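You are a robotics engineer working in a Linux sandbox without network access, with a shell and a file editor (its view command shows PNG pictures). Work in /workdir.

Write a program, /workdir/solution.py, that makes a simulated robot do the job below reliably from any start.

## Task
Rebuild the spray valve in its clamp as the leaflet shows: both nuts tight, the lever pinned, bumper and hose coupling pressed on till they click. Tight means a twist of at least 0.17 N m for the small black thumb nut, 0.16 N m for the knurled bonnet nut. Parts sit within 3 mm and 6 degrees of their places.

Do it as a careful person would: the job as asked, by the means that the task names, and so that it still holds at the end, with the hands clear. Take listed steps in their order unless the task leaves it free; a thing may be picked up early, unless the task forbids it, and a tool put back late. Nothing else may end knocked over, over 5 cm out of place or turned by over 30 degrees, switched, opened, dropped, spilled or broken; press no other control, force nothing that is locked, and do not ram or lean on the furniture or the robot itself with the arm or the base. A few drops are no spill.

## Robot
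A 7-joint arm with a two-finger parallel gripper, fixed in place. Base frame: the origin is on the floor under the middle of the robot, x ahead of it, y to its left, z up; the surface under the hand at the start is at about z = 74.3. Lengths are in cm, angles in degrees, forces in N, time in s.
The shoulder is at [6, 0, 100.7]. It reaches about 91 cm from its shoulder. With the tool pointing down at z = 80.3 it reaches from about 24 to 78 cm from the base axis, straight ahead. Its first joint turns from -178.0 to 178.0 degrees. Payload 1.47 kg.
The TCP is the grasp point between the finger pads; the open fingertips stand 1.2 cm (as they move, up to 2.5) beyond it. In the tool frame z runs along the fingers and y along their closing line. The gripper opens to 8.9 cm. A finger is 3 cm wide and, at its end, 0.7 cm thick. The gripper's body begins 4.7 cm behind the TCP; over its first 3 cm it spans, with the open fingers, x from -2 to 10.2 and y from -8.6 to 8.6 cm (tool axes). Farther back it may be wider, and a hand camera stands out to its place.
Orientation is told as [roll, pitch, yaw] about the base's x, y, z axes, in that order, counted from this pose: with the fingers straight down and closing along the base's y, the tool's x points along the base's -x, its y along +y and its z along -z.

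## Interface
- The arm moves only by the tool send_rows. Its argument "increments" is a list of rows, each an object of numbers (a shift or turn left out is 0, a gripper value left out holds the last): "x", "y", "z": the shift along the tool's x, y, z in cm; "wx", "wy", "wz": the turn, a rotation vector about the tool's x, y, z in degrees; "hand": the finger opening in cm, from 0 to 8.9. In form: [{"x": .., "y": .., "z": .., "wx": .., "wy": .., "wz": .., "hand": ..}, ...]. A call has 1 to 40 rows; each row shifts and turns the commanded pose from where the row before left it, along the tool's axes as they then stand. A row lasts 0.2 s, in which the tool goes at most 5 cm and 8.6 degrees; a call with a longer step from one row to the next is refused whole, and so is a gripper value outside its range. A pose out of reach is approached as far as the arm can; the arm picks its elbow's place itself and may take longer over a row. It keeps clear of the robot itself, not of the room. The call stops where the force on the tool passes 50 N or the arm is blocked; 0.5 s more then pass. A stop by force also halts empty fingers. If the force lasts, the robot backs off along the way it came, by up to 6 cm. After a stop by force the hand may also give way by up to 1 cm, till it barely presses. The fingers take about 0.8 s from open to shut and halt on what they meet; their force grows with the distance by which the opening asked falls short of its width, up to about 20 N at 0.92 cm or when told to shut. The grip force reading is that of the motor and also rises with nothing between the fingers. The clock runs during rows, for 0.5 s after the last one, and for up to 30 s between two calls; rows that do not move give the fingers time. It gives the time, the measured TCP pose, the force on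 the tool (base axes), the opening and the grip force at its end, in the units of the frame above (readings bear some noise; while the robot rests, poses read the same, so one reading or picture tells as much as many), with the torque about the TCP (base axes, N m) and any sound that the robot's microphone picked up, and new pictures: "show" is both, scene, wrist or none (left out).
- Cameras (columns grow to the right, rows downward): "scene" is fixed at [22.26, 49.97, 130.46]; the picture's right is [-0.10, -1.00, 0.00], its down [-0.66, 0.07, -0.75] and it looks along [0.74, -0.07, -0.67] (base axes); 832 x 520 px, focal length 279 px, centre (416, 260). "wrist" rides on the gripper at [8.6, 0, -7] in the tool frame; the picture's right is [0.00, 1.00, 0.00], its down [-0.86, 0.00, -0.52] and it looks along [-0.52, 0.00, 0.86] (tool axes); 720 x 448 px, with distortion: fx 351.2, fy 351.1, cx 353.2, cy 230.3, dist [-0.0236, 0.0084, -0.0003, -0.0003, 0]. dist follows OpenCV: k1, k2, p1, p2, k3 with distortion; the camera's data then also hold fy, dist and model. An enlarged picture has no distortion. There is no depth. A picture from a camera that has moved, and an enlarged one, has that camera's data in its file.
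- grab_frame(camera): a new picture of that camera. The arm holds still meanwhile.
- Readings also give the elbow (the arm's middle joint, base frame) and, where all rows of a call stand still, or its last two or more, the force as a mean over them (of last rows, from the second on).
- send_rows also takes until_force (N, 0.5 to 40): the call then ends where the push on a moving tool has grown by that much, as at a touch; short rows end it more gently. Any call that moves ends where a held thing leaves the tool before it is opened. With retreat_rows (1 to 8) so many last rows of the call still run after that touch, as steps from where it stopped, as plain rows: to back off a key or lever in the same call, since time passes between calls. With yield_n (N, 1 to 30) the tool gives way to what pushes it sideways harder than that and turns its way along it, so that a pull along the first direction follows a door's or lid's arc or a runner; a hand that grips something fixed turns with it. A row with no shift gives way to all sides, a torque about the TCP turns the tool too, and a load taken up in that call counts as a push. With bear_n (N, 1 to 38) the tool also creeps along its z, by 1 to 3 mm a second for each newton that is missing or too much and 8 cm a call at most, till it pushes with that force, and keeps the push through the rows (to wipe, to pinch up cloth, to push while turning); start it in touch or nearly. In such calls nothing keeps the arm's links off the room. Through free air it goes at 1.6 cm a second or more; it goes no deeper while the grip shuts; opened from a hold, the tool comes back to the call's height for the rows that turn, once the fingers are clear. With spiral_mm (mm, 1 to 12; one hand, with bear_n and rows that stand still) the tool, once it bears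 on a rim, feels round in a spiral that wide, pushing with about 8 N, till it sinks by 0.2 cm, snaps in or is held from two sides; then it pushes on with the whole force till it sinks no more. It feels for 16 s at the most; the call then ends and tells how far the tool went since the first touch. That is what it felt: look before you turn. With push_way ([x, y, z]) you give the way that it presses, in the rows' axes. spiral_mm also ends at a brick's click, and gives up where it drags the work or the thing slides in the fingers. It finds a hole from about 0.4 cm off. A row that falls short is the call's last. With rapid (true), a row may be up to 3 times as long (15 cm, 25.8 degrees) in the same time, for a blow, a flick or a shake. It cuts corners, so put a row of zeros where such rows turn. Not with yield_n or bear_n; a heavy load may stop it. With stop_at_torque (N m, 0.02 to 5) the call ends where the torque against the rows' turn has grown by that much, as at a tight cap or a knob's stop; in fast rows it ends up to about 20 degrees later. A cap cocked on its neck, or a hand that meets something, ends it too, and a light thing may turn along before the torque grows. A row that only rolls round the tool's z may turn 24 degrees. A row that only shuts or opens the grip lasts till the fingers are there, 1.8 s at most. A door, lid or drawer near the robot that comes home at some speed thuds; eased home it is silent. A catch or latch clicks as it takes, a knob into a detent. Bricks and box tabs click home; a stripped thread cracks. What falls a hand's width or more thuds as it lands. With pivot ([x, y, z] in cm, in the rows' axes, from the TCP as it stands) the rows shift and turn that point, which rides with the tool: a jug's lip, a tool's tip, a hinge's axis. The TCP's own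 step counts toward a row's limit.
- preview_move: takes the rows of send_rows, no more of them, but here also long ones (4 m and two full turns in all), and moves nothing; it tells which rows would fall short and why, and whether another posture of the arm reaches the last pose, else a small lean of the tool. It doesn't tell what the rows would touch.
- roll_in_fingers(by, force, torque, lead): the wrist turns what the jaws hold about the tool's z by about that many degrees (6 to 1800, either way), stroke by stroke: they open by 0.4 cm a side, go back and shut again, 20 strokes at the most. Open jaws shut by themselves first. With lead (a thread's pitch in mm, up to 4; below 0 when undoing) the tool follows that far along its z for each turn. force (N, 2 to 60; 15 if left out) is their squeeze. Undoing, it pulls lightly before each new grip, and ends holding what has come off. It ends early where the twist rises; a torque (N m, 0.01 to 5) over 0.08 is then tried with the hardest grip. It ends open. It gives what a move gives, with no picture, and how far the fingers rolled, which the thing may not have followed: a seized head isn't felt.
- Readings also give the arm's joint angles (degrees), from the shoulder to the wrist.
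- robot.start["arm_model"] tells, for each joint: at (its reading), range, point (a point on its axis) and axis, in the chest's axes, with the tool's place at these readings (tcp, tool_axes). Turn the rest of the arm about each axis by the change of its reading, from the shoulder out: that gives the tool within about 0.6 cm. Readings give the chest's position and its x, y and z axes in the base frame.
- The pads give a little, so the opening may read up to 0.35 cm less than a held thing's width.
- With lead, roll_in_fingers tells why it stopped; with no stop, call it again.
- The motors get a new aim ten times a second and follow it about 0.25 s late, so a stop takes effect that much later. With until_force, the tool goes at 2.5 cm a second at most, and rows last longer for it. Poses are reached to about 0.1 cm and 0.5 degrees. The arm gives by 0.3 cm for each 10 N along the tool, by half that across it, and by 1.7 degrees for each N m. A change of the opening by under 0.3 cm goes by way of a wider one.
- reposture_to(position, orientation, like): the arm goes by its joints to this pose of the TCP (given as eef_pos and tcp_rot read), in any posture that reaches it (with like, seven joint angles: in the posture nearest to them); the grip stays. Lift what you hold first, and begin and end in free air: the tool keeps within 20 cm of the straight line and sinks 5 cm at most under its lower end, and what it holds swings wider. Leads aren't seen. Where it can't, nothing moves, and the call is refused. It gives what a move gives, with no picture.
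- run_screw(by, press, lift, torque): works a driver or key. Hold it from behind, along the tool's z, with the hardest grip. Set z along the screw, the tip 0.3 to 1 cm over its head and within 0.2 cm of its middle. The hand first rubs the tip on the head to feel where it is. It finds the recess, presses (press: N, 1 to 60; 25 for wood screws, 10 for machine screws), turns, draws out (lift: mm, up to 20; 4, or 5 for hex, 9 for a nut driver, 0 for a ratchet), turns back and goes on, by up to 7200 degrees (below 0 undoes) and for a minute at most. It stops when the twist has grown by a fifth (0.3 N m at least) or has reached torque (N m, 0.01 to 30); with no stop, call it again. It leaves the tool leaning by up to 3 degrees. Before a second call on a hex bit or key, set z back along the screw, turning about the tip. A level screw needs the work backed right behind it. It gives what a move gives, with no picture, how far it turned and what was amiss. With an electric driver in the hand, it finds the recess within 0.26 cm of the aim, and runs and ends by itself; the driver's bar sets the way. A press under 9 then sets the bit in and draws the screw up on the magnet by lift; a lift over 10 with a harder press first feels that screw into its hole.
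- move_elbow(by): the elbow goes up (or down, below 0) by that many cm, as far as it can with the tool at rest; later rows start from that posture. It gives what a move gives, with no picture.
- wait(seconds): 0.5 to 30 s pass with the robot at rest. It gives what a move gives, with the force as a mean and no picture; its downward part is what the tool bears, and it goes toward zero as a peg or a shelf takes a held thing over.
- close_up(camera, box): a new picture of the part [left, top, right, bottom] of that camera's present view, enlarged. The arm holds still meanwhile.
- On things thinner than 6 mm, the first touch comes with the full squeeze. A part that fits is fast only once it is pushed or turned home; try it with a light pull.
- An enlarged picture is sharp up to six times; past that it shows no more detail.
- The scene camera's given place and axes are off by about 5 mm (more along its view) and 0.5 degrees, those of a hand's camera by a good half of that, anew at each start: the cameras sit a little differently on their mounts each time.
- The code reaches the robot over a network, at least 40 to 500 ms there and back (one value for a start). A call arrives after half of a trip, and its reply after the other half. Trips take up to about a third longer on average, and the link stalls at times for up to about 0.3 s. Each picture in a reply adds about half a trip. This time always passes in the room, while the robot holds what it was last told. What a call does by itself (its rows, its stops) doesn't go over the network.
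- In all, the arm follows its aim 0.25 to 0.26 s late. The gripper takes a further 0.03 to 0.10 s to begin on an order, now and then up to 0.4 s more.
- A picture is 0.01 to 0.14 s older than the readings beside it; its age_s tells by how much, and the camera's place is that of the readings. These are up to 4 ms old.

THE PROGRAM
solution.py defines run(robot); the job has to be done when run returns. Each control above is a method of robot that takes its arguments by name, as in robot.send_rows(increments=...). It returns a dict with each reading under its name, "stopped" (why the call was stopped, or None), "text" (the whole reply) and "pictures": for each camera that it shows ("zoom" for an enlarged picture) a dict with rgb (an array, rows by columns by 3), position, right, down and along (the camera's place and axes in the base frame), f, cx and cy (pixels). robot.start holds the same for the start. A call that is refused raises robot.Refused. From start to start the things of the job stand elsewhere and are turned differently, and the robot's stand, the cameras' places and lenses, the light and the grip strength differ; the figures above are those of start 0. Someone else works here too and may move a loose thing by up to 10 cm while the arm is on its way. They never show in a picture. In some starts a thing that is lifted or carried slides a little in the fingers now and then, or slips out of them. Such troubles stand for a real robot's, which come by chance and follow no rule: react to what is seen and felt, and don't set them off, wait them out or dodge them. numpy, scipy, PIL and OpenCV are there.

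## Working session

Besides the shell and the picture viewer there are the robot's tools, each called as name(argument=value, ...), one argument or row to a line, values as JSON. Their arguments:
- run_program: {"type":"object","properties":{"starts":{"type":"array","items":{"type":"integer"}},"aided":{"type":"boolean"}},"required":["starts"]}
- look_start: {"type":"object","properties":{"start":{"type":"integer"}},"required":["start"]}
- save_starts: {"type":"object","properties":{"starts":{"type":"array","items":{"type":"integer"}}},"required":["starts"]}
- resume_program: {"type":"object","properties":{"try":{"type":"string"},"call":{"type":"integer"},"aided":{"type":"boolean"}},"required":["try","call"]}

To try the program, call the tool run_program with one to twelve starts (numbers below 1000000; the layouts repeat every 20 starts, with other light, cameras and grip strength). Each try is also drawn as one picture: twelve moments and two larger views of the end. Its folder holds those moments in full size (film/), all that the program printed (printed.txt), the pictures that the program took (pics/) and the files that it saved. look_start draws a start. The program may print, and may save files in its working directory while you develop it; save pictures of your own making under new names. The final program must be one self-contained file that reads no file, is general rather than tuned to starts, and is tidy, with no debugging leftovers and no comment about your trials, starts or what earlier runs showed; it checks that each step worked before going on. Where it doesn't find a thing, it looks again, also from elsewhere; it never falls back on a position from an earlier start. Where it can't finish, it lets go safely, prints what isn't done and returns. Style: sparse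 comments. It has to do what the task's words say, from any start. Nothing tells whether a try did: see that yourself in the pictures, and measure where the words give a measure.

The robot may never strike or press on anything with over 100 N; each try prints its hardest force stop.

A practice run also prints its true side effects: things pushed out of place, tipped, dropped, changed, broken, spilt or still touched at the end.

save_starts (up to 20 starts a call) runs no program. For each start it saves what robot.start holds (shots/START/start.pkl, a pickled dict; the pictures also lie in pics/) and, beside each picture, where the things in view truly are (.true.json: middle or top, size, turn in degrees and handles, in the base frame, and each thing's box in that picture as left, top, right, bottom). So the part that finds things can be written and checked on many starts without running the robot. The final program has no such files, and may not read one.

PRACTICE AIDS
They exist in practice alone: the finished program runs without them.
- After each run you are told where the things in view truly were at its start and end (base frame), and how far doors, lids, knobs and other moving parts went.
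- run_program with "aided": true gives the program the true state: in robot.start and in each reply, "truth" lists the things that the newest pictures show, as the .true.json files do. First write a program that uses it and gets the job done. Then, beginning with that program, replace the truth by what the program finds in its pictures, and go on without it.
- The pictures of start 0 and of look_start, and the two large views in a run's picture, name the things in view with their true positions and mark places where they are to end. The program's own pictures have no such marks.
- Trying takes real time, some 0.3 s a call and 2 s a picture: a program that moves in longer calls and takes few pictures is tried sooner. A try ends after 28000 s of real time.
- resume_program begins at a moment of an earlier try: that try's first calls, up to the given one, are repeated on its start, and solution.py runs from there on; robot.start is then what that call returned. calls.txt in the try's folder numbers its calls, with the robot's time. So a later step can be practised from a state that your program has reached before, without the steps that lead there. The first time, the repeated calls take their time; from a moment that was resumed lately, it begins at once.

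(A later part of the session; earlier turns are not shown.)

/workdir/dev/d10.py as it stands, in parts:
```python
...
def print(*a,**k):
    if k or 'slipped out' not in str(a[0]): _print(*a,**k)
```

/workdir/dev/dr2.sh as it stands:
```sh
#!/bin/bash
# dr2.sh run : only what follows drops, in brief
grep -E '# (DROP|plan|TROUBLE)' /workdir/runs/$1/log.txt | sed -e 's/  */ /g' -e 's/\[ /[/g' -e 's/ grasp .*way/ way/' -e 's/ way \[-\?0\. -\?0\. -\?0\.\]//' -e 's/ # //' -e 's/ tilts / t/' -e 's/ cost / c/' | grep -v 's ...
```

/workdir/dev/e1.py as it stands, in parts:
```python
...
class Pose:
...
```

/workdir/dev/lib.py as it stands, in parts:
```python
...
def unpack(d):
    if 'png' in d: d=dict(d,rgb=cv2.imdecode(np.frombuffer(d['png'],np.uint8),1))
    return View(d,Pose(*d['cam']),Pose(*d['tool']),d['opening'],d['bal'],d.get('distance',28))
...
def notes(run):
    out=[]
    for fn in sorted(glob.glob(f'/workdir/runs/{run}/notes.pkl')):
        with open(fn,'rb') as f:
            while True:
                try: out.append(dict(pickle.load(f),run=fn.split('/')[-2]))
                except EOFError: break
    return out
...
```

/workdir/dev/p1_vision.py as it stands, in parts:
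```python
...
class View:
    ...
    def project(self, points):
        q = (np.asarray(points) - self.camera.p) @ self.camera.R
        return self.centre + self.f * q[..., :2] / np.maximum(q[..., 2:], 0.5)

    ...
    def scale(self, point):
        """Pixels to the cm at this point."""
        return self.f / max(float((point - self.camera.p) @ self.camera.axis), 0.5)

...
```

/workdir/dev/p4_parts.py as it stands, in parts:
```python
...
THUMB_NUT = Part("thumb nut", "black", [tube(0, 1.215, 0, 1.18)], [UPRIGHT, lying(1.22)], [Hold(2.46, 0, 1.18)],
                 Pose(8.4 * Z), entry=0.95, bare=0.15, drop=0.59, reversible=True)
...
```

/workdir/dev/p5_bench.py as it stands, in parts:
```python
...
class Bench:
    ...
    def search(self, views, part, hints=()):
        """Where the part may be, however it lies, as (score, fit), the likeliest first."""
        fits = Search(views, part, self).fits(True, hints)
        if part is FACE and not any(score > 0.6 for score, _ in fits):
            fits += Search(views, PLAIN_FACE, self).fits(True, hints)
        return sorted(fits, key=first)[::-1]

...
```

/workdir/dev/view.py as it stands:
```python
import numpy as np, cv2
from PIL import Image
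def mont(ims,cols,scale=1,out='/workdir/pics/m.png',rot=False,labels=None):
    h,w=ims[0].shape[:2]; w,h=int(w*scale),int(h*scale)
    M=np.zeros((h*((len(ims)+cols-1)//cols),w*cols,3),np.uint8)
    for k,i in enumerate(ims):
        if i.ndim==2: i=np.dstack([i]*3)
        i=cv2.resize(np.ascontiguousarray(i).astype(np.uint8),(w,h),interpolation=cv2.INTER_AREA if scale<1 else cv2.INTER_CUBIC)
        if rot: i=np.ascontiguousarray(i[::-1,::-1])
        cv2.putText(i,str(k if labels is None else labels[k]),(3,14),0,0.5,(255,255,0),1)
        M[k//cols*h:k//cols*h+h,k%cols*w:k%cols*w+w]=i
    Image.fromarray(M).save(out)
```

```bash
cd /workdir/dev; for r in $(ls ../runs | tail -4); do echo "#### $r"; ./dr2.sh $r | cut -c1-520; done
```

```text
#### 038_start509

gasket: | c1.7 at [-8.06 -8.97 0. ] ax [0. 0. 1.] t0 0
spray: | c2.5 at [-1.21 -25.36 -0.25] ax [-0. 0.01 1. ] t5 5
thumb: | c2.4 at [-8.54 -26.39 -0.3 ] ax [-0. 0. 1.] t10 10
bumper: | c1.8 at [-0.01 -0.03 6.52] ax [0.07 0.1 0.99] t3 5 way [0. 0. 2.87]
spring: | c6.9 at [6.59 -14.99 0.6 ] ax [0.67 -0.74 0. ] t60 30 | c2.0 at [8.03 -15.98 0. ] ax [-0. -0. 1.] t0 0
stem: | c6.8 at [7.41 6.63 0.63] ax [-0.1 0.98 -0.16] t19 16 | c9.1 at [6.04 -10.6 0.79] ax [0.83 -0.54 -0.16] t59 40 | c1.5 at [5.83 -10.98 0. ] ax [0. 0. 1.] t0 0
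bonnet:
sleeve: | c7.9 at [21.24 2.22 1.34] ax [1. 0.03 0. ] t30 30 way [0.71 0.71 0.4 ]
coupling: | TROUBLE the coupling was not found | stroke lever [33.04 -1.94 2.68] by [6.6 0. 0. ] axis [0. 0.85 -0.53] | stroke lever [33.86 3.23 2.38] by [5.72 -3.3 0. ] axis [0. 0.85 -0.53] | stroke lever [36.76 3.02 2.6 ] by [4.42 -2.55 0. ] axis [0.5 0.5 -0.71]
lever: | TROUBLE the arm did not get there (None) | c0.7 at [8.95 -11.15 0.57] ax [0. 0. 1.] t0 0
pin: | TROUBLE gone
#### 038_start614

gasket: | c2.3 at [-0.36 -14.07 0.11] ax [0. -0.01 1. ] t1 0
spray: | c7.1 at [-8.18 5.18 0.9 ] ax [0. 0. -1.] t60 52 | c1.0 at [10.53 -12.73 0. ] ax [0. -0. 1.] t0 0 | c1.0 at [10.64 -12.66 0. ] ax [0. -0. 1.] t0 0
thumb: | c1.0 at [12.66 -15.34 0. ] ax [-0. -0. 1.] t0 0
bumper: | c1.9 at [-6.05 -15.71 0.44] ax [0.14 -0.04 0.99] t6 5
spring: | TROUBLE the arm did not get there (None) | c2.2 at [8.06 -15.96 0. ] ax [-0. -0. 1.] t0 0
stem: | c3.9 at [14.25 6.96 0.82] ax [0.4 0.91 -0.12] t8 6 | c12.3 at [11.21 -10.23 0.63] ax [0.8 -0.58 -0.16] t59 40 | c1.5 at [11.04 -11. 0. ] ax [0. -0. 1.] t0 0 | c1.5 at [10.92 -11.15 0. ] ax [0. 0. 1.] t0 0
bonnet:
sleeve: | c4.5 at [21.49 1.43 1.34] ax [1. 0.03 -0. ] t10 10 way [0.71 0.71 0.4 ]
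coupling: | c1.7 at [16.11 -6.34 1.18] ax [-0.21 0.98 0. ] t0 10
lever: | stroke lever [12.23 -3.55 3.65] by [-3.3 -5.72 0. ] axis [-0.5 0.5 -0.71] | c1.1 at [8.71 -9. 0.58] ax [0. 0. -1.] t0 0 | c7.5 at [11.24 -11.81 0.58] ax [0. 0. -1.] t60 52 | TROUBLE reposture_to was refused: it found no way there; nothing moved
#### 038_start711

gasket: | c1.6 at [-5.15 4.1 0. ] ax [-0. 0. 1.] t0 0
spray: | c2.7 at [-5.35 -19.72 0. ] ax [0. 0. 1.] t10 10
thumb: | c12.1 at [-7.91 -9.18 1.22] ax [0.99 0.11 -0. ] t48 45 | c9.0 at [-0.43 -9.9 1.22] ax [-0.99 -0.12 -0. ] t30 60
bumper: | c2.5 at [-0.05 0.01 6.18] ax [0. -0.01 1. ] t1 0 way [0. 0. 2.88]
spring: | stroke spring [12.62 5. 2.86] by [0. -2.1 0. ] axis [-0. -0.26 -0.97] | stroke spring [13.58 -4.52 2.35] by [-0. 2.1 0. ] axis [-0.5 0.5 -0.71] | TROUBLE the fingers have no way to the spring | TROUBLE the fingers have no way to the spring | TROUBLE the fingers have no way to the spring | TROUBLE the fingers have no way to the spring | TROUBLE the fingers have no way to the spring
bonnet: | c1.8 at [11.46 -10.5 -0. ] ax [-0. -0. 1.] t5 5
sleeve: | c2.2 at [22.5 -9.13 1.34] ax [0.51 -0.86 0. ] t0 0 | TROUBLE the fingers met something near the sleeve | c2.4 at [22.46 -9.18 1.34] ax [0.5 -0.86 0. ] t0 0 | TROUBLE the fingers met something near the sleeve | c7.2 at [22.5 -9.14 1.34] ax [0.51 -0.86 -0. ] t0 0 | TROUBLE the fingers met something near the sleeve | stroke sleeve [24.74 -17.7 2.87] by [0. 6.6 0. ] axis [-0.18 -0.18 -0.97] | c0.8 at [22.58 -5.4 1.29] ax [0.54 -0.84 -0. ] t0 0
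coupling: | c1.1 at [22.09 -1.6 1.18] ax [1. 0.02 0. ] t0 0 | c2.3 at [19.18 0.04 4.5 ] ax [1. 0. 0.01] t1 0 way [1.79 0. 0. ] | c1.1 at [25.27 -3.32 1.18] ax [-0.63 0.78 0. ] t0 0
#### 038_start806

gasket: | c19.3 at [1.41 -2.93 0.52] ax [-0.16 -0.14 0.98] t55 45
spray: | c1.2 at [-14.05 0.61 0. ] ax [0. -0. 1.] t0 0 way [-0.64 0.77 0.4 ]
thumb:
bumper: | c6.0 at [-1.94 -2.51 0. ] ax [-0. -0. 1.] t45 45
spring: | c2.8 at [17.42 5.78 0.6 ] ax [-0.85 -0.52 -0. ] t10 0 | c6.9 at [11.93 -11.72 0.6 ] ax [-0.98 -0.18 -0. ] t60 30 | c2.6 at [10. -12.14 0. ] ax [-0. 0. 1.] t5 5
stem: | c2.3 at [18.04 -14.59 0.75] ax [-0.78 -0.6 -0.17] t5 6 | c13.7 at [12.68 -13.49 0.79] ax [-0.84 -0.52 -0.17] t40 60 | TROUBLE the fingers did not close on the stem | c11.6 at [13.15 -14.12 0.63] ax [-0.92 -0.35 -0.16] t59 40 | c2.4 at [12.03 -13.98 0. ] ax [0. -0. 1.] t0 0
bonnet: | c6.6 at [47.2 -1.43 1.1 ] ax [0. -0. -1.] t60 30 | c7.5 at [11.63 -13.21 1.4 ] ax [-0.99 0.15 -0. ] t30 60
sleeve: | c0.5 at [23.65 -1.98 1.34] ax [0.99 0.14 0. ] t0 0
coupling: | c2.0 at [49.9 -16.03 0.88] ax [-0.44 -0.9 0. ] t5 5
lever: | stroke lever [24.98 5.63 2.56] by [-2.1 -0. 0. ] axis [0. 0. -1.] | stroke lever [14.22 3.39 2.87] by [1.05 1.82 0. ] axis [0. -0.26 -0.97] | stroke lever [19.49 4.43 2.56] by [-1.82 1.05 0. ] axis [0. 0. -1.] | c17.0 at [13.9 6.77 0.58] ax [0. 0. -1.] t10 10 | c10.5 at [9.04 -12.52 0.7 ] ax [0.46 -0.81 0.36] t45 53 | TROUBLE the lever could not be taken in a useful grip | c10.0 at [14.57 -21.1 0.7 ] ax [-0.86 0.47 0.19] t39 58 | TROUBLE reposture_to was refused: it found no way there; nothing moved | c13.
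```

```bash
cd /workdir/dev; grep DROP ../runs/038_start614/log.txt | tr -d '\n' | sed 's/  # DROP//g'; echo; cat > ctx.sh <<'E'
#!/bin/bash
# ctx.sh run pattern before [after] [count]
grep -m ${5:-1} -B$3 -A${4:-0} -E "$2" /workdir/runs/$1/log.txt | grep -v close_up | sed -e 's/  */ /g' -e 's/\[ /[/g' -e "s/{'mean force'[^}]*}//" -e "s/ {position.*} \[/ [/" -e 's/ Mz [-0-9.]*//' -e "s/{'stops so far[^}]*}//" -e 's/the commanded pose is now.*//' | cut -c1-${W:-200}
E
chmod +x ctx.sh; W=260 ./ctx.sh 038_start614 'TROUBLE reposture' 9 4; echo; W=260 ./ctx.sh 038_start806 'TROUBLE reposture' 6 4; for r in 038_start614 038_start509 037_start416; do echo $r; ./ctx.sh $r 'did not get there' 3; done
```

```text
 gasket [ -0.7 -13.2  15.6] spray face [-1.   0.  16.5] thumb nut [ 13.1 -15.7  15.7] bumper [-1.4 -3.1 16. ] spring [10.  -0.1 15.2] stem [ 8.9 -0.2 15.5] bonnet nut [ 4.3  3.7 15.5] sleeve [25.4 -2.9 15.9] coupling [25.3 -6.3 15.6] lever [ 8.9 -8.2 16. ]
735 1830.9 repo [-3.37 -13.13 30.38] -174.9 [5.3 -59.8] F [-0.3 0. 0.5] w 8.88 0.0 [97, 10, -37, 109, -53, 83, 117] 
736 1842.9 send {13, until_force: 8} [2.68 -12.66 6.74] -175.1 [5.1 -59.8] F [0.6 -0.1 0.2] w 2.52 0.0 [86, 36, -36, 118, -54, 52, 136] 
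 # pick lever q0.92 L15.0 [-0.01 -0. 0.01] [0. 0. 0.] true-fit [0.05 -0.1 -0.04] {'tilt': 180}
738 1848.0 send {18, until_force: 5} [10.02 -11.92 2.6 ] -175.1 [5.1 -59.8] F [0.2 -0.2 0.1] w 2.52 0.1 [79, 45, -39, 116, -57, 41, 139] 
739 1849.6 send {2} [10. -11.9 2.61] -175.0 [5.2 -59.9] F [-0.1 -0.3 0.7] w 1.21 27.1 [79, 45, -39, 116, -57, 41, 139] 
740 1851.2 send {4} [7.36 -12.16 4.12] -175.0 [5.2 -59.8] F [-0.1 0.6 -1.6] w 1.17 27.5 [82, 42, -39, 118, -56, 45, 138] 
741 1860.1 send {40} [1.98 -10.74 25.81] -62.5 [-16.5 -8.5] F [-0.5 0.5 -0.8] w 1.17 26.6 [175, -43, -110, 75, -44, 106, -12] 
742 1861.3 send {11} [2.32 -10.65 25.75] -58.8 [-18.4 -11.4] F [-0.4 0.8 -0.4] w 1.17 26.3 [176, -59, -89, 70, -64, 122, -8] {'out of reach, approached as far as the arm can': 'row 2 (row 2: joint 1 at its end (1 is at the shoulder); short by 0.2 cm and 6.0 de
 # TROUBLE reposture_to was refused: it found no way there; nothing moved
743 1863.4 send {13} [2.36 -10.72 25.82] -58.7 [-18.2 -11.2] F [1.1 0.2 -0.3] w 1.17 26.9 [175, -59, -89, 71, -64, 122, -9] {'out of reach, approached as far as the arm can': 'row 4 (row 4: joint 1 at its end (1 is at the shoulder); short by 0.2 cm and 5.0 deg
744 1865.4 send {13} [2.4 -10.72 25.8 ] -58.1 [-18.5 -11.5] F [0.1 -0.5 -0.9] w 1.17 27.3 [176, -58, -91, 71, -63, 121, -10] {'out of reach, approached as far as the arm can': 'row 4 (row 4: joint 1 at its end (1 is at the shoulder); short by 0.2 cm and 5.0 de
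745 1867.4 send {13} [2.39 -10.72 25.77] -58.1 [-18.6 -11.5] F [-0.4 -0.8 -1.1] w 1.17 27.0 [176, -58, -91, 70, -63, 121, -10] {'out of reach, approached as far as the arm can': 'row 4 (row 4: joint 1 at its end (1 is at the shoulder); short by 0.1 cm and 5.0 
746 1869.2 send {2} [2.38 -10.73 25.78] -57.6 [-18.5 -11.6] F [-0.1 0.7 0.8] w 2.1 0.1 [176, -58, -91, 71, -63, 121, -10] 

937 2072.1 repo [18.54 -23.68 18.3 ] -170.1 [0.1 -0.1] F [-0.7 -0.2 -0.7] w 8.85 0.1 [-45, -8, -3, 133, -1, 55, 32] 
939 2074.8 repo [13.91 -2.63 18.34] -110.1 [0.1 -0.1] F [0.3 -1.1 -0.6] w 8.85 0.0 [-29, 17, 0, 102, 0, 61, -8] 
 # inspect lever guess [16.8 -16.2 1.1] s0.43 [15.52 -19.41 0.71] tilt 78 true [15.58 -19.43 0.67] 79
 # plan lever cost 10.0 at [14.57 -21.1 0.7 ] ax [-0.86 0.47 0.19] tilts 39 58 grasp [-0.26 -2.32 0. ] way [0. 0. 0.]
 # TROUBLE reposture_to was refused: it found no way there; nothing moved
941 2079.2 send {2} [13.8 -2.52 18.37] -110.1 [0. -0.2] F [-0.3 -0.2 0.4] w 8.85 0.0 [-29, 17, 0, 102, 0, 61, -8] 
942 2080.5 send {3} [13.78 -2.59 21.43] -110.1 [0.1 -0.1] F [-0.4 -0.6 -0.3] w 8.85 0.0 [-28, 16, 0, 99, 0, 66, -8] 
943 2081.7 repo [11.54 3.43 18.31] -110.1 [-0.1 -0.2] F [-0. 0.2 0.6] w 8.85 0.1 [-25, 26, 1, 89, -1, 65, -3] 
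038_start614
331 856.9 send {4} [9.96 -0.11 15.17] 0.0 [14.5 -5.8] F [0.1 0.1 -0.1] w 1.14 26.6 [7, 31, 27, 95, -22, 43, -92] 
332 858.2 send {2} [9.95 -0.1 15.15] 0.0 [14.4 -5.7] F [0.4 -0.1 0.2] w 1.14 27.0 [7, 31, 27, 95, -22, 43, -92] 
 # DROP spring [10. -0.1 15.2]
 # TROUBLE the arm did not get there (None)
038_start509
830 2962.0 send {3} [9.34 -0.01 16.97] 180.0 [12.1 -0.9] F [-0.5 -0.9 -1.1] w 1.18 27.9 [29, 33, -7, 84, 9, 52, 64] 
831 2963.3 send {2} [9.38 -0.01 16.95] 180.0 [12.1 -0.9] F [-0.6 0.6 -0.5] w 1.18 27.8 [29, 33, -7, 84, 9, 52, 64] 
 # DROP lever [9.4 -0. 16.9]
 # TROUBLE the arm did not get there (None)
037_start416
712 1356.0 send {5} [24.55 0.05 14. ] 179.9 [4. -12.4] F [0. 0.3 -0.3] w 2.66 28.0 [-29, 28, -6, 96, -8, 46, 61] 
713 1357.0 send {2} [24.59 0.04 14.08] 179.9 [4. -12.3] F [-0.6 -0.8 0.6] w 2.66 27.1 [-29, 28, -6, 96, -8, 46, 61] 
 # DROP sleeve [24.6 0. 14.1]
 # TROUBLE the arm did not get there (None)
```

```bash
cd /workdir/dev; sed -n '/== coupling/,/== lever/p' ../runs/038_start614/log.txt | grep -v -E 'close_up|repo' | sed -e 's/  */ /g' -e 's/\[ /[/g' -e "s/{'mean force'[^}]*}//" -e 's/ Mz [-0-9.]*//' -e 's/the commanded pose is now[^{]*//' | sed -E 's/ \[(-?[0-9]+, ){6}-?[0-9]+\]//' | cut -c1-190 | sed -n '6,40p'; grep -l "dropped" ../runs/*/printed.txt | head; grep -c thud ../runs/038_start614/log.txt
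```

```text
601 1506.9 send {7, until_force: 5} [30.45 -16.08 3.35] -179.6 [0. -1.8] F [0.8 -0.2 0. ] w 3.76 0.0 
602 1508.1 send {2} [30.52 -15.96 3.37] -179.6 [0. -1.8] F [-0.2 -1.1 -0.7] w 3.76 0.1 
603 1509.8 send {2} [30.53 -15.99 3.38] -179.6 [0. -1.8] F [0.9 -1.2 -0.4] w 2.4 27.5 
604 1511.4 send {4} [30.37 -16.12 6.47] -179.6 [0. -1.8] F [0.4 -0.7 -1.5] w 2.4 26.6 
605 1516.7 send {22} [25.29 -6.29 15.65] -177.7 [33.8 31.6] F [0.4 0.1 -0.5] w 2.92 0.0 
606 1518.9 send {6} [25.21 -6.31 15.64] -179.9 [6.6 -0.5] F [0.1 0.1 0.3] w 2.92 0.1 
607 1520.5 send {2} [25.31 -6.29 15.64] -179.9 [6.6 -0.5] F [0.1 0.7 0.1] w 0.01 21.3 
 # DROP coupling [25.3 -6.3 15.6]
 # TROUBLE the coupling slipped out
608 1522.0 send {2} [25.31 -6.29 15.64] -179.9 [6.6 -0.5] F [-0.4 1.1 -0.6] w 0.98 0.0 
609 1523.4 send {2} [25.47 -6.5 18.72] -179.9 [6.7 -0.6] F [0. 0. 0.4] w 0.98 0.1 
611 1527.8 send {5} [26.93 -7.16 18.28] -156.0 [1.6 0.4] F [-0.4 -0.4 -0.6] w 8.87 0.1 
 # at_seat coupling 0.22/24 0.05/21 0.01/20 0.01/20 None None true [3.36 -5.02 -4.85] 90
 # inspect coupling guess [24.8 -6.1 1.2] s0.00 None None true [15.86 -5.02 1.21] 90
 # inspect coupling guess [16. -5.3 1.4] s0.67 [15.79 -4.82 1.18] tilt 90 true [15.86 -5.02 1.21] 90
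 # plan coupling cost 1.7 at [16.11 -6.34 1.18] ax [-0.21 0.98 0. ] tilts 0 10 grasp [2.13 0. 1.66] way [0. 0. 0.]
628 1559.7 send {9, until_force: 8} [15.74 -4.66 5.66] -78.0 [0.1 0.1] F [0.5 0.1 0.2] w 3.73 0.0 
 # pick coupling q0.66 L11.7 [0.04 0.03 -0.07] [0. 0. 0.] true-fit [-0.01 0. -0.15] {'tilt': 90}
630 1562.3 send {6, until_force: 5} [15.79 -4.82 3.31] -78.0 [0.1 0.1] F [-0.9 0.5 -0.6] w 3.73 0.0 
631 1564.0 send {2} [15.79 -4.82 3.31] -78.0 [0.1 0.1] F [-0.3 -0.3 -0.2] w 2.41 26.9 
632 1565.6 send {4} [15.76 -4.71 6.33] -78.0 [0.1 0.1] F [-0.5 -0.2 -0.7] w 2.41 26.9 
633 1571.0 send {22} [22.64 -1.69 15.95] -180.0 [10.2 -0.2] F [-0.1 -0.3 0.2] w 2.41 26.9 
634 1573.0 send {6} [22.76 -0.24 9.15] -180.0 [10. -0.1] F [-0.1 0.8 -0.8] w 2.41 26.8 
 # measure coupling q0.77 L6.5 [0.13 -0.01 -0.01] [0. 0. 0.] true-fit [-0.03 0.13 -0.16] {'tilt': 90}
 # measure coupling q0.76 L6.7 [0.08 -0.01 -0.08] [-0. 0.1 -0. ] true-fit [0.03 0.13 -0.09] {'tilt': 90}
636 1575.1 send {3} [22.25 -0.32 6.46] -179.9 [10. -0.1] F [0.4 -0.7 -0.1] w 2.41 27.0 
637 1576.4 send {2} [22.27 -0.31 6.48] -180.0 [10. -0.1] F [0.3 0.6 -1.3] w 2.41 27.1 
638 1579.0 send {11, until_force: 6} [21.41 -0.37 6.57] -180.0 [10. -0.1] F [0.6 1. 0.1] w 2.41 26.8 stopped in row 9: the force on the tool changed by as much as was asked; the commanded po
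 # short coupling 0.69 side [0.04 0.01] F [-0.1 -1. 0.6]
639 1581.3 send {15, until_force: 10} [21.35 -0.37 6.57] -180.0 [10.2 -0.3] F [0.8 1.1 -0.7] w 2.41 26.5 stopped in row 7: the force on the tool changed by as much as was asked; the commande
640 1584.9 send {18, until_force: 16} [20.81 -0.42 6.57] 179.7 [10.4 -0.6] F [2.3 0.5 -1.1] w 2.41 26.8 stopped in row 14: the force on the tool changed by as much as was asked; the commande
 # short coupling 0.11 side [0.03 0.04] F [-1.2 -0.3 2.3]
641 1586.4 send {3} [20.85 -0.34 6.57] -179.7 [9.1 1.1] F [-2.1 -5.2 3.1] w 2.41 27.1 
 # short coupling 0.1 side [0.06 0.02] F [4. 4.6 -2.1]
642 1587.6 send {2} [20.84 -0.35 6.58] -179.9 [9.3 0.6] F [2.3 -1.6 0.1] w 2.41 27.3 
6
```

```bash
cd /workdir/dev; python3 - <<'E'
import re,glob,collections
for f in sorted(glob.glob('/workdir/runs/03[1-8]_*/log.txt')):
    big=[];oor=0;prev=None
    for l in open(f):
        m=re.search(r'\[(-?\d+), (-?\d+), (-?\d+), (-?\d+), (-?\d+), (-?\d+), (-?\d+)\]',l)
        if m:
            j=list(map(int,m.groups()))
            if abs(j[2])>55 and (prev is None or abs(prev[2])<=55): big.append((l.split()[0],l.split()[2],j[:3]))
            prev=j
        oor+='out of reach' in l
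    if big or oor: print(f.split('/')[-2],oor,big[:5])
E
./ctx.sh 038_start711 'met something near the sleeve' 5 | cut -c1-170; grep '#' ../runs/038_start509/log.txt | sed -n '/DROP thumb/,/== bumper/p' | grep -v -E 'short|measure' | sed -e 's/  */ /g' | cut -c1-140;  sed -n '/DROP thumb/,/== bumper/p' ../runs/038_start509/log.txt | grep roll | sed -e 's/  */ /g' | cut -c1-250 | head -8
```

```text
036_start12 4 []
036_start8 4 [('309', 'send', [88, 53, -56]), ('321', 'send', [92, 49, -56]), ('536', 'send', [-81, -60, 130])]
037_start205 2 []
037_start310 1 [('1425', 'send', [41, -83, -98])]
037_start416 1 [('914', 'send', [-82, -24, 81])]
038_start509 3 [('811', 'send', [-69, -23, 56])]
038_start614 7 [('684', 'send', [-26, 20, 59]), ('741', 'send', [175, -43, -110])]
038_start711 0 [('205', 'send', [-73, -8, 150])]
038_start806 0 [('93', 'send', [-115, -43, 108]), ('233', 'send', [-107, -58, 97]), ('474', 'send', [-127, -48, 101])]
793 1902.6 repo [24.17 -12.06 17.92] -59.4 [-0.2 0.1] F [-0. -0.6 0.2] w 8.82 0.1 [14, 2, 2, 122, 0, 56, -59] 
794 1909.3 send {7, until_force: 8} [24.2 -11.87 6. ] -59.5 [-0.3 0.1] F [-0.1 -0.4 0.4] w 3.47 0.0 [14, 14, 2, 129, -1, 37, -59] 
 # pick sleeve q0.78 L24.4 [0.11 -0.03 0.15] [0. 0. 0.] true-fit [-0.04 -0.11 -0.19] {'tilt': 90}
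796 1911.0 send {7, until_force: 5} [24.19 -11.96 5.23] -59.5 [-0.2 0.1] F [0. 0.3 0.8] w 3.47 0.0 [14, 15, 2, 129, -1, 36, -59] stopped in row 4: the force on the tool c
 # TROUBLE the fingers met something near the sleeve
 # DROP thumb nut [ 1. 0.1 16.4]
 # TROUBLE the thumb nut slipped out
 # at_seat thumb nut 0.15/26 0.11/26 0.09/26 None None true [ -8.46 -26.32 -8.7 ] 180
 # inspect thumb nut guess [ 0.2 -0.4 0.6] s0.00 None None true [ -8.46 -26.32 0.29] 180
 # inspect thumb nut guess [ -8.5 -26.3 0.5] s0.48 [ -8.58 -26.35 0.29] tilt 0 true [ -8.46 -26.32 0.29] 180
 # inspect thumb nut guess [ -8.6 -26.4 0.3] s0.52 [ -8.55 -26.37 0.29] tilt 0 true [ -8.46 -26.32 0.29] 180
 # inspect thumb nut guess [16.8 -4.8 0.6] s0.00 None None true [ -8.46 -26.32 0.29] 180
 # inspect thumb nut guess [ -8.7 -23.2 7.6] s0.50 [ -8.51 -26.39 0.29] tilt 0 true [ -8.46 -26.32 0.29] 180
 # inspect thumb nut guess [ -8.5 -26.4 0.3] s0.48 [ -8.53 -26.37 0.29] tilt 0 true [ -8.46 -26.32 0.29] 180
 # inspect thumb nut guess [ -8.5 -26.4 0.3] s0.51 [ -8.54 -26.37 0.29] tilt 0 true [ -8.46 -26.32 0.29] 180
 # inspect thumb nut guess [ -8.5 -26.3 0.5] s0.54 [ -8.56 -26.38 0.29] tilt 0 true [ -8.46 -26.32 0.29] 180
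 # inspect thumb nut guess [ -8.6 -26.4 0.3] s0.66 [ -8.54 -26.39 0.29] tilt 0 true [ -8.46 -26.32 0.29] 180
 # plan thumb nut cost 2.4 at [ -8.54 -26.39 -0.3 ] ax [-0. 0. 1.] tilts 10 10 grasp [0.74 0. 2.84] way [0. 0. 0.]
 # pick thumb nut q0.47 L13.2 [ 0.01 0.01 -0.03] [0. 0. 0.] true-fit [-0.08 0.06 0.03] {'tilt': 180}
 # at_seat thumb nut 0.71/26 0.69/26 0.71/26 [ 0.02 -0.03 -0.01] [-1.1 0.8 0. ] true [ 0.14 0.04 -0. ] 180
 # at_seat thumb nut 0.77/26 0.79/26 0.81/26 [-0. 0.05 0.01] [-1.5 -2.1 -0. ] true [ 0.14 0.04 -0. ] 180
 # at_seat thumb nut 0.75/26 0.73/26 0.72/26 [0.05 0.02 0.02] [-1.7 -1.7 -0. ] true [ 0.14 0.04 -0. ] 180
 # at_seat thumb nut 0.80/26 0.81/26 0.78/26 [-0.01 0.02 -0.01] [-0.6 -0.9 0. ] true [ 0.14 0.04 -0. ] 180
 # == bumper
227 497.9 roll {by: 900, lead: 1.0, torque: 0.2} [ 0.01 0.04 11.18] 79.1 [0.2 0.1] F [-0.2 0.1 0.6] Mz 0.0 w 3.74 0.0 [50, 42, -24, 79, 18, 62, 169] {'mean force': [-0.07, -0.14, -0.12], 'fingers rolled': 900.0, 'strokes': 6}
228 557.8 roll {by: 900, lead: 0.0, torque: 0.2} [ 0.01 -0.09 11.34] 88.8 [0.6 0.3] F [-0.2 -0.2 -0.4] Mz 0.01 w 3.74 0.1 [48, 40, -20, 80, 15, 61, 160] {'mean force': [0.25, 0.18, 0.14], 'fingers rolled': 890.0, 'strokes': 6}
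229 617.2 roll {by: 900, lead: 1.0, torque: 0.2} [ 0.06 -0.1 11.36] 88.0 [0.9 0.3] F [-0. -0.1 0. ] Mz 0.0 w 3.74 0.0 [47, 40, -20, 81, 15, 61, 161] {'mean force': [0.1, -0.22, -0.04], 'fingers rolled': 900.0, 'strokes': 6}
230 677.0 roll {by: 900, lead: 1.0, torque: 0.2} [ 0.01 -0.04 11.65] 87.7 [ 1.3 -0.1] F [-0.4 0.4 0.2] Mz 0.0 w 3.73 0.0 [47, 40, -20, 81, 15, 60, 162] {'mean force': [-0.09, -0.1, 0.19], 'fingers rolled': 900.0, 'strokes': 6}
231 690.1 roll {by: 60, torque: 0.28} [ 0.03 -0.02 11.69] 88.7 [ 1.3 -0.2] F [ 0.4 0.3 -0.2] Mz 0.02 w 3.76 0.1 [47, 40, -20, 81, 14, 60, 161] {'mean force': [-0.02, -0.07, 0.04], 'fingers rolled': 60.0, 'strokes': 1}
232 703.4 roll {by: 60, torque: 0.28} [ 0.06 -0.09 11.68] 89.9 [ 1.4 -0.4] F [ 0.2 -0.5 0.4] Mz 0.02 w 3.65 0.1 [47, 40, -20, 81, 14, 60, 160] {'mean force': [-0.26, -0.11, 0.11], 'fingers rolled': 60.0, 'strokes': 1}
233 716.7 roll {by: 60, torque: 0.28} [ 0.01 -0.07 11.71] 91.1 [ 1.6 -0.6] F [-0.8 -0.3 0.5] Mz 0.01 w 3.65 0.0 [47, 39, -19, 82, 14, 60, 159] {'mean force': [-0.22, 0.02, 0.29], 'fingers rolled': 60.0, 'strokes': 1}
234 729.9 roll {by: 60, torque: 0.21} [-0.02 -0.05 11.8 ] 92.2 [ 1.8 -0.7] F [-0.2 -0.2 0.2] Mz -0.01 w 3.75 0.1 [47, 39, -19, 82, 14, 59, 158] {'mean force': [-0.19, -0.11, 0.09], 'fingers rolled': 60.0, 'strokes': 1}
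```

```bash
cd /workdir/dev; OPENBLAS_NUM_THREADS=1 python3 - <<'E'
from lib import *
ims=[]
def add(n):
    for v in n['views']:
        view=unpack(v); q=view.project(Pose(*n['fit'])(THUMB_NUT.centre)).astype(int); r=int(2*view.scale(Pose(*n['fit']).p))
        im=(255*(view.rgb.clip(0,255)/255.)**.5).astype(np.uint8); im=cv2.copyMakeBorder(im,r,r,r,r,0)
        ims.append(cv2.resize(im[q[1]:q[1]+2*r,q[0]:q[0]+2*r],(260,260)))
ns=[n for n in notes('038_start509') if n['part']=='thumb nut']
i=[n for n in ns if n['tag']=='inspect']; add(i[0]); add(i[-1]); add([n for n in ns if n['tag']=='at_seat'][1])
ns=[n for n in notes('038_start711') if n['part']=='thumb nut']
i=[n for n in ns if n['tag']=='inspect']; add(i[-2]); add(i[-1]); add([n for n in ns if n['tag']=='at_seat'][-1])
mont(ims,6,1)
E
sed -n '/plan thumb nut cost 2.4/,/roll/p' ../runs/038_start509/log.txt | grep -E 'short|until' | sed -e 's/  */ /g' | cut -c1-150
```

```text
206 409.4 send {9, until_force: 8} [ -8.49 -26.8 4.67] -93.4 [-10.2 0.6] F [ 0.4 0.3 -0.1] Mz 0.03 w 3.86 0.0 [36, 6, 2, 142, -1, 43, -3] {'mean force
208 412.1 send {6, until_force: 5} [ -8.62 -27.08 2.5 ] -93.4 [-10.2 0.6] F [-0.2 -1.2 0.4] Mz -0.05 w 3.86 0.0 [36, 9, 2, 143, -2, 39, -3] 
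215 426.5 send {6, until_force: 6} [-0.52 -0.52 11.44] -140.0 [-6.6 7.7] F [0.2 0.4 0. ] Mz -0.01 w 2.42 27.7 [34, 46, -4, 66, 9, 76, 33] 
 # short thumb nut 0.23 side [0.05 0.06] F [-0.4 -0.1 0. ]
226 446.5 send {2, until_force: 5} [ 0.01 0.01 11.2 ] -100.1 [0. 0.] F [-0.8 0.6 -0.5] Mz -0.02 w 3.47 0.1 [32, 40, 1, 79, -1, 61, -2] 
```

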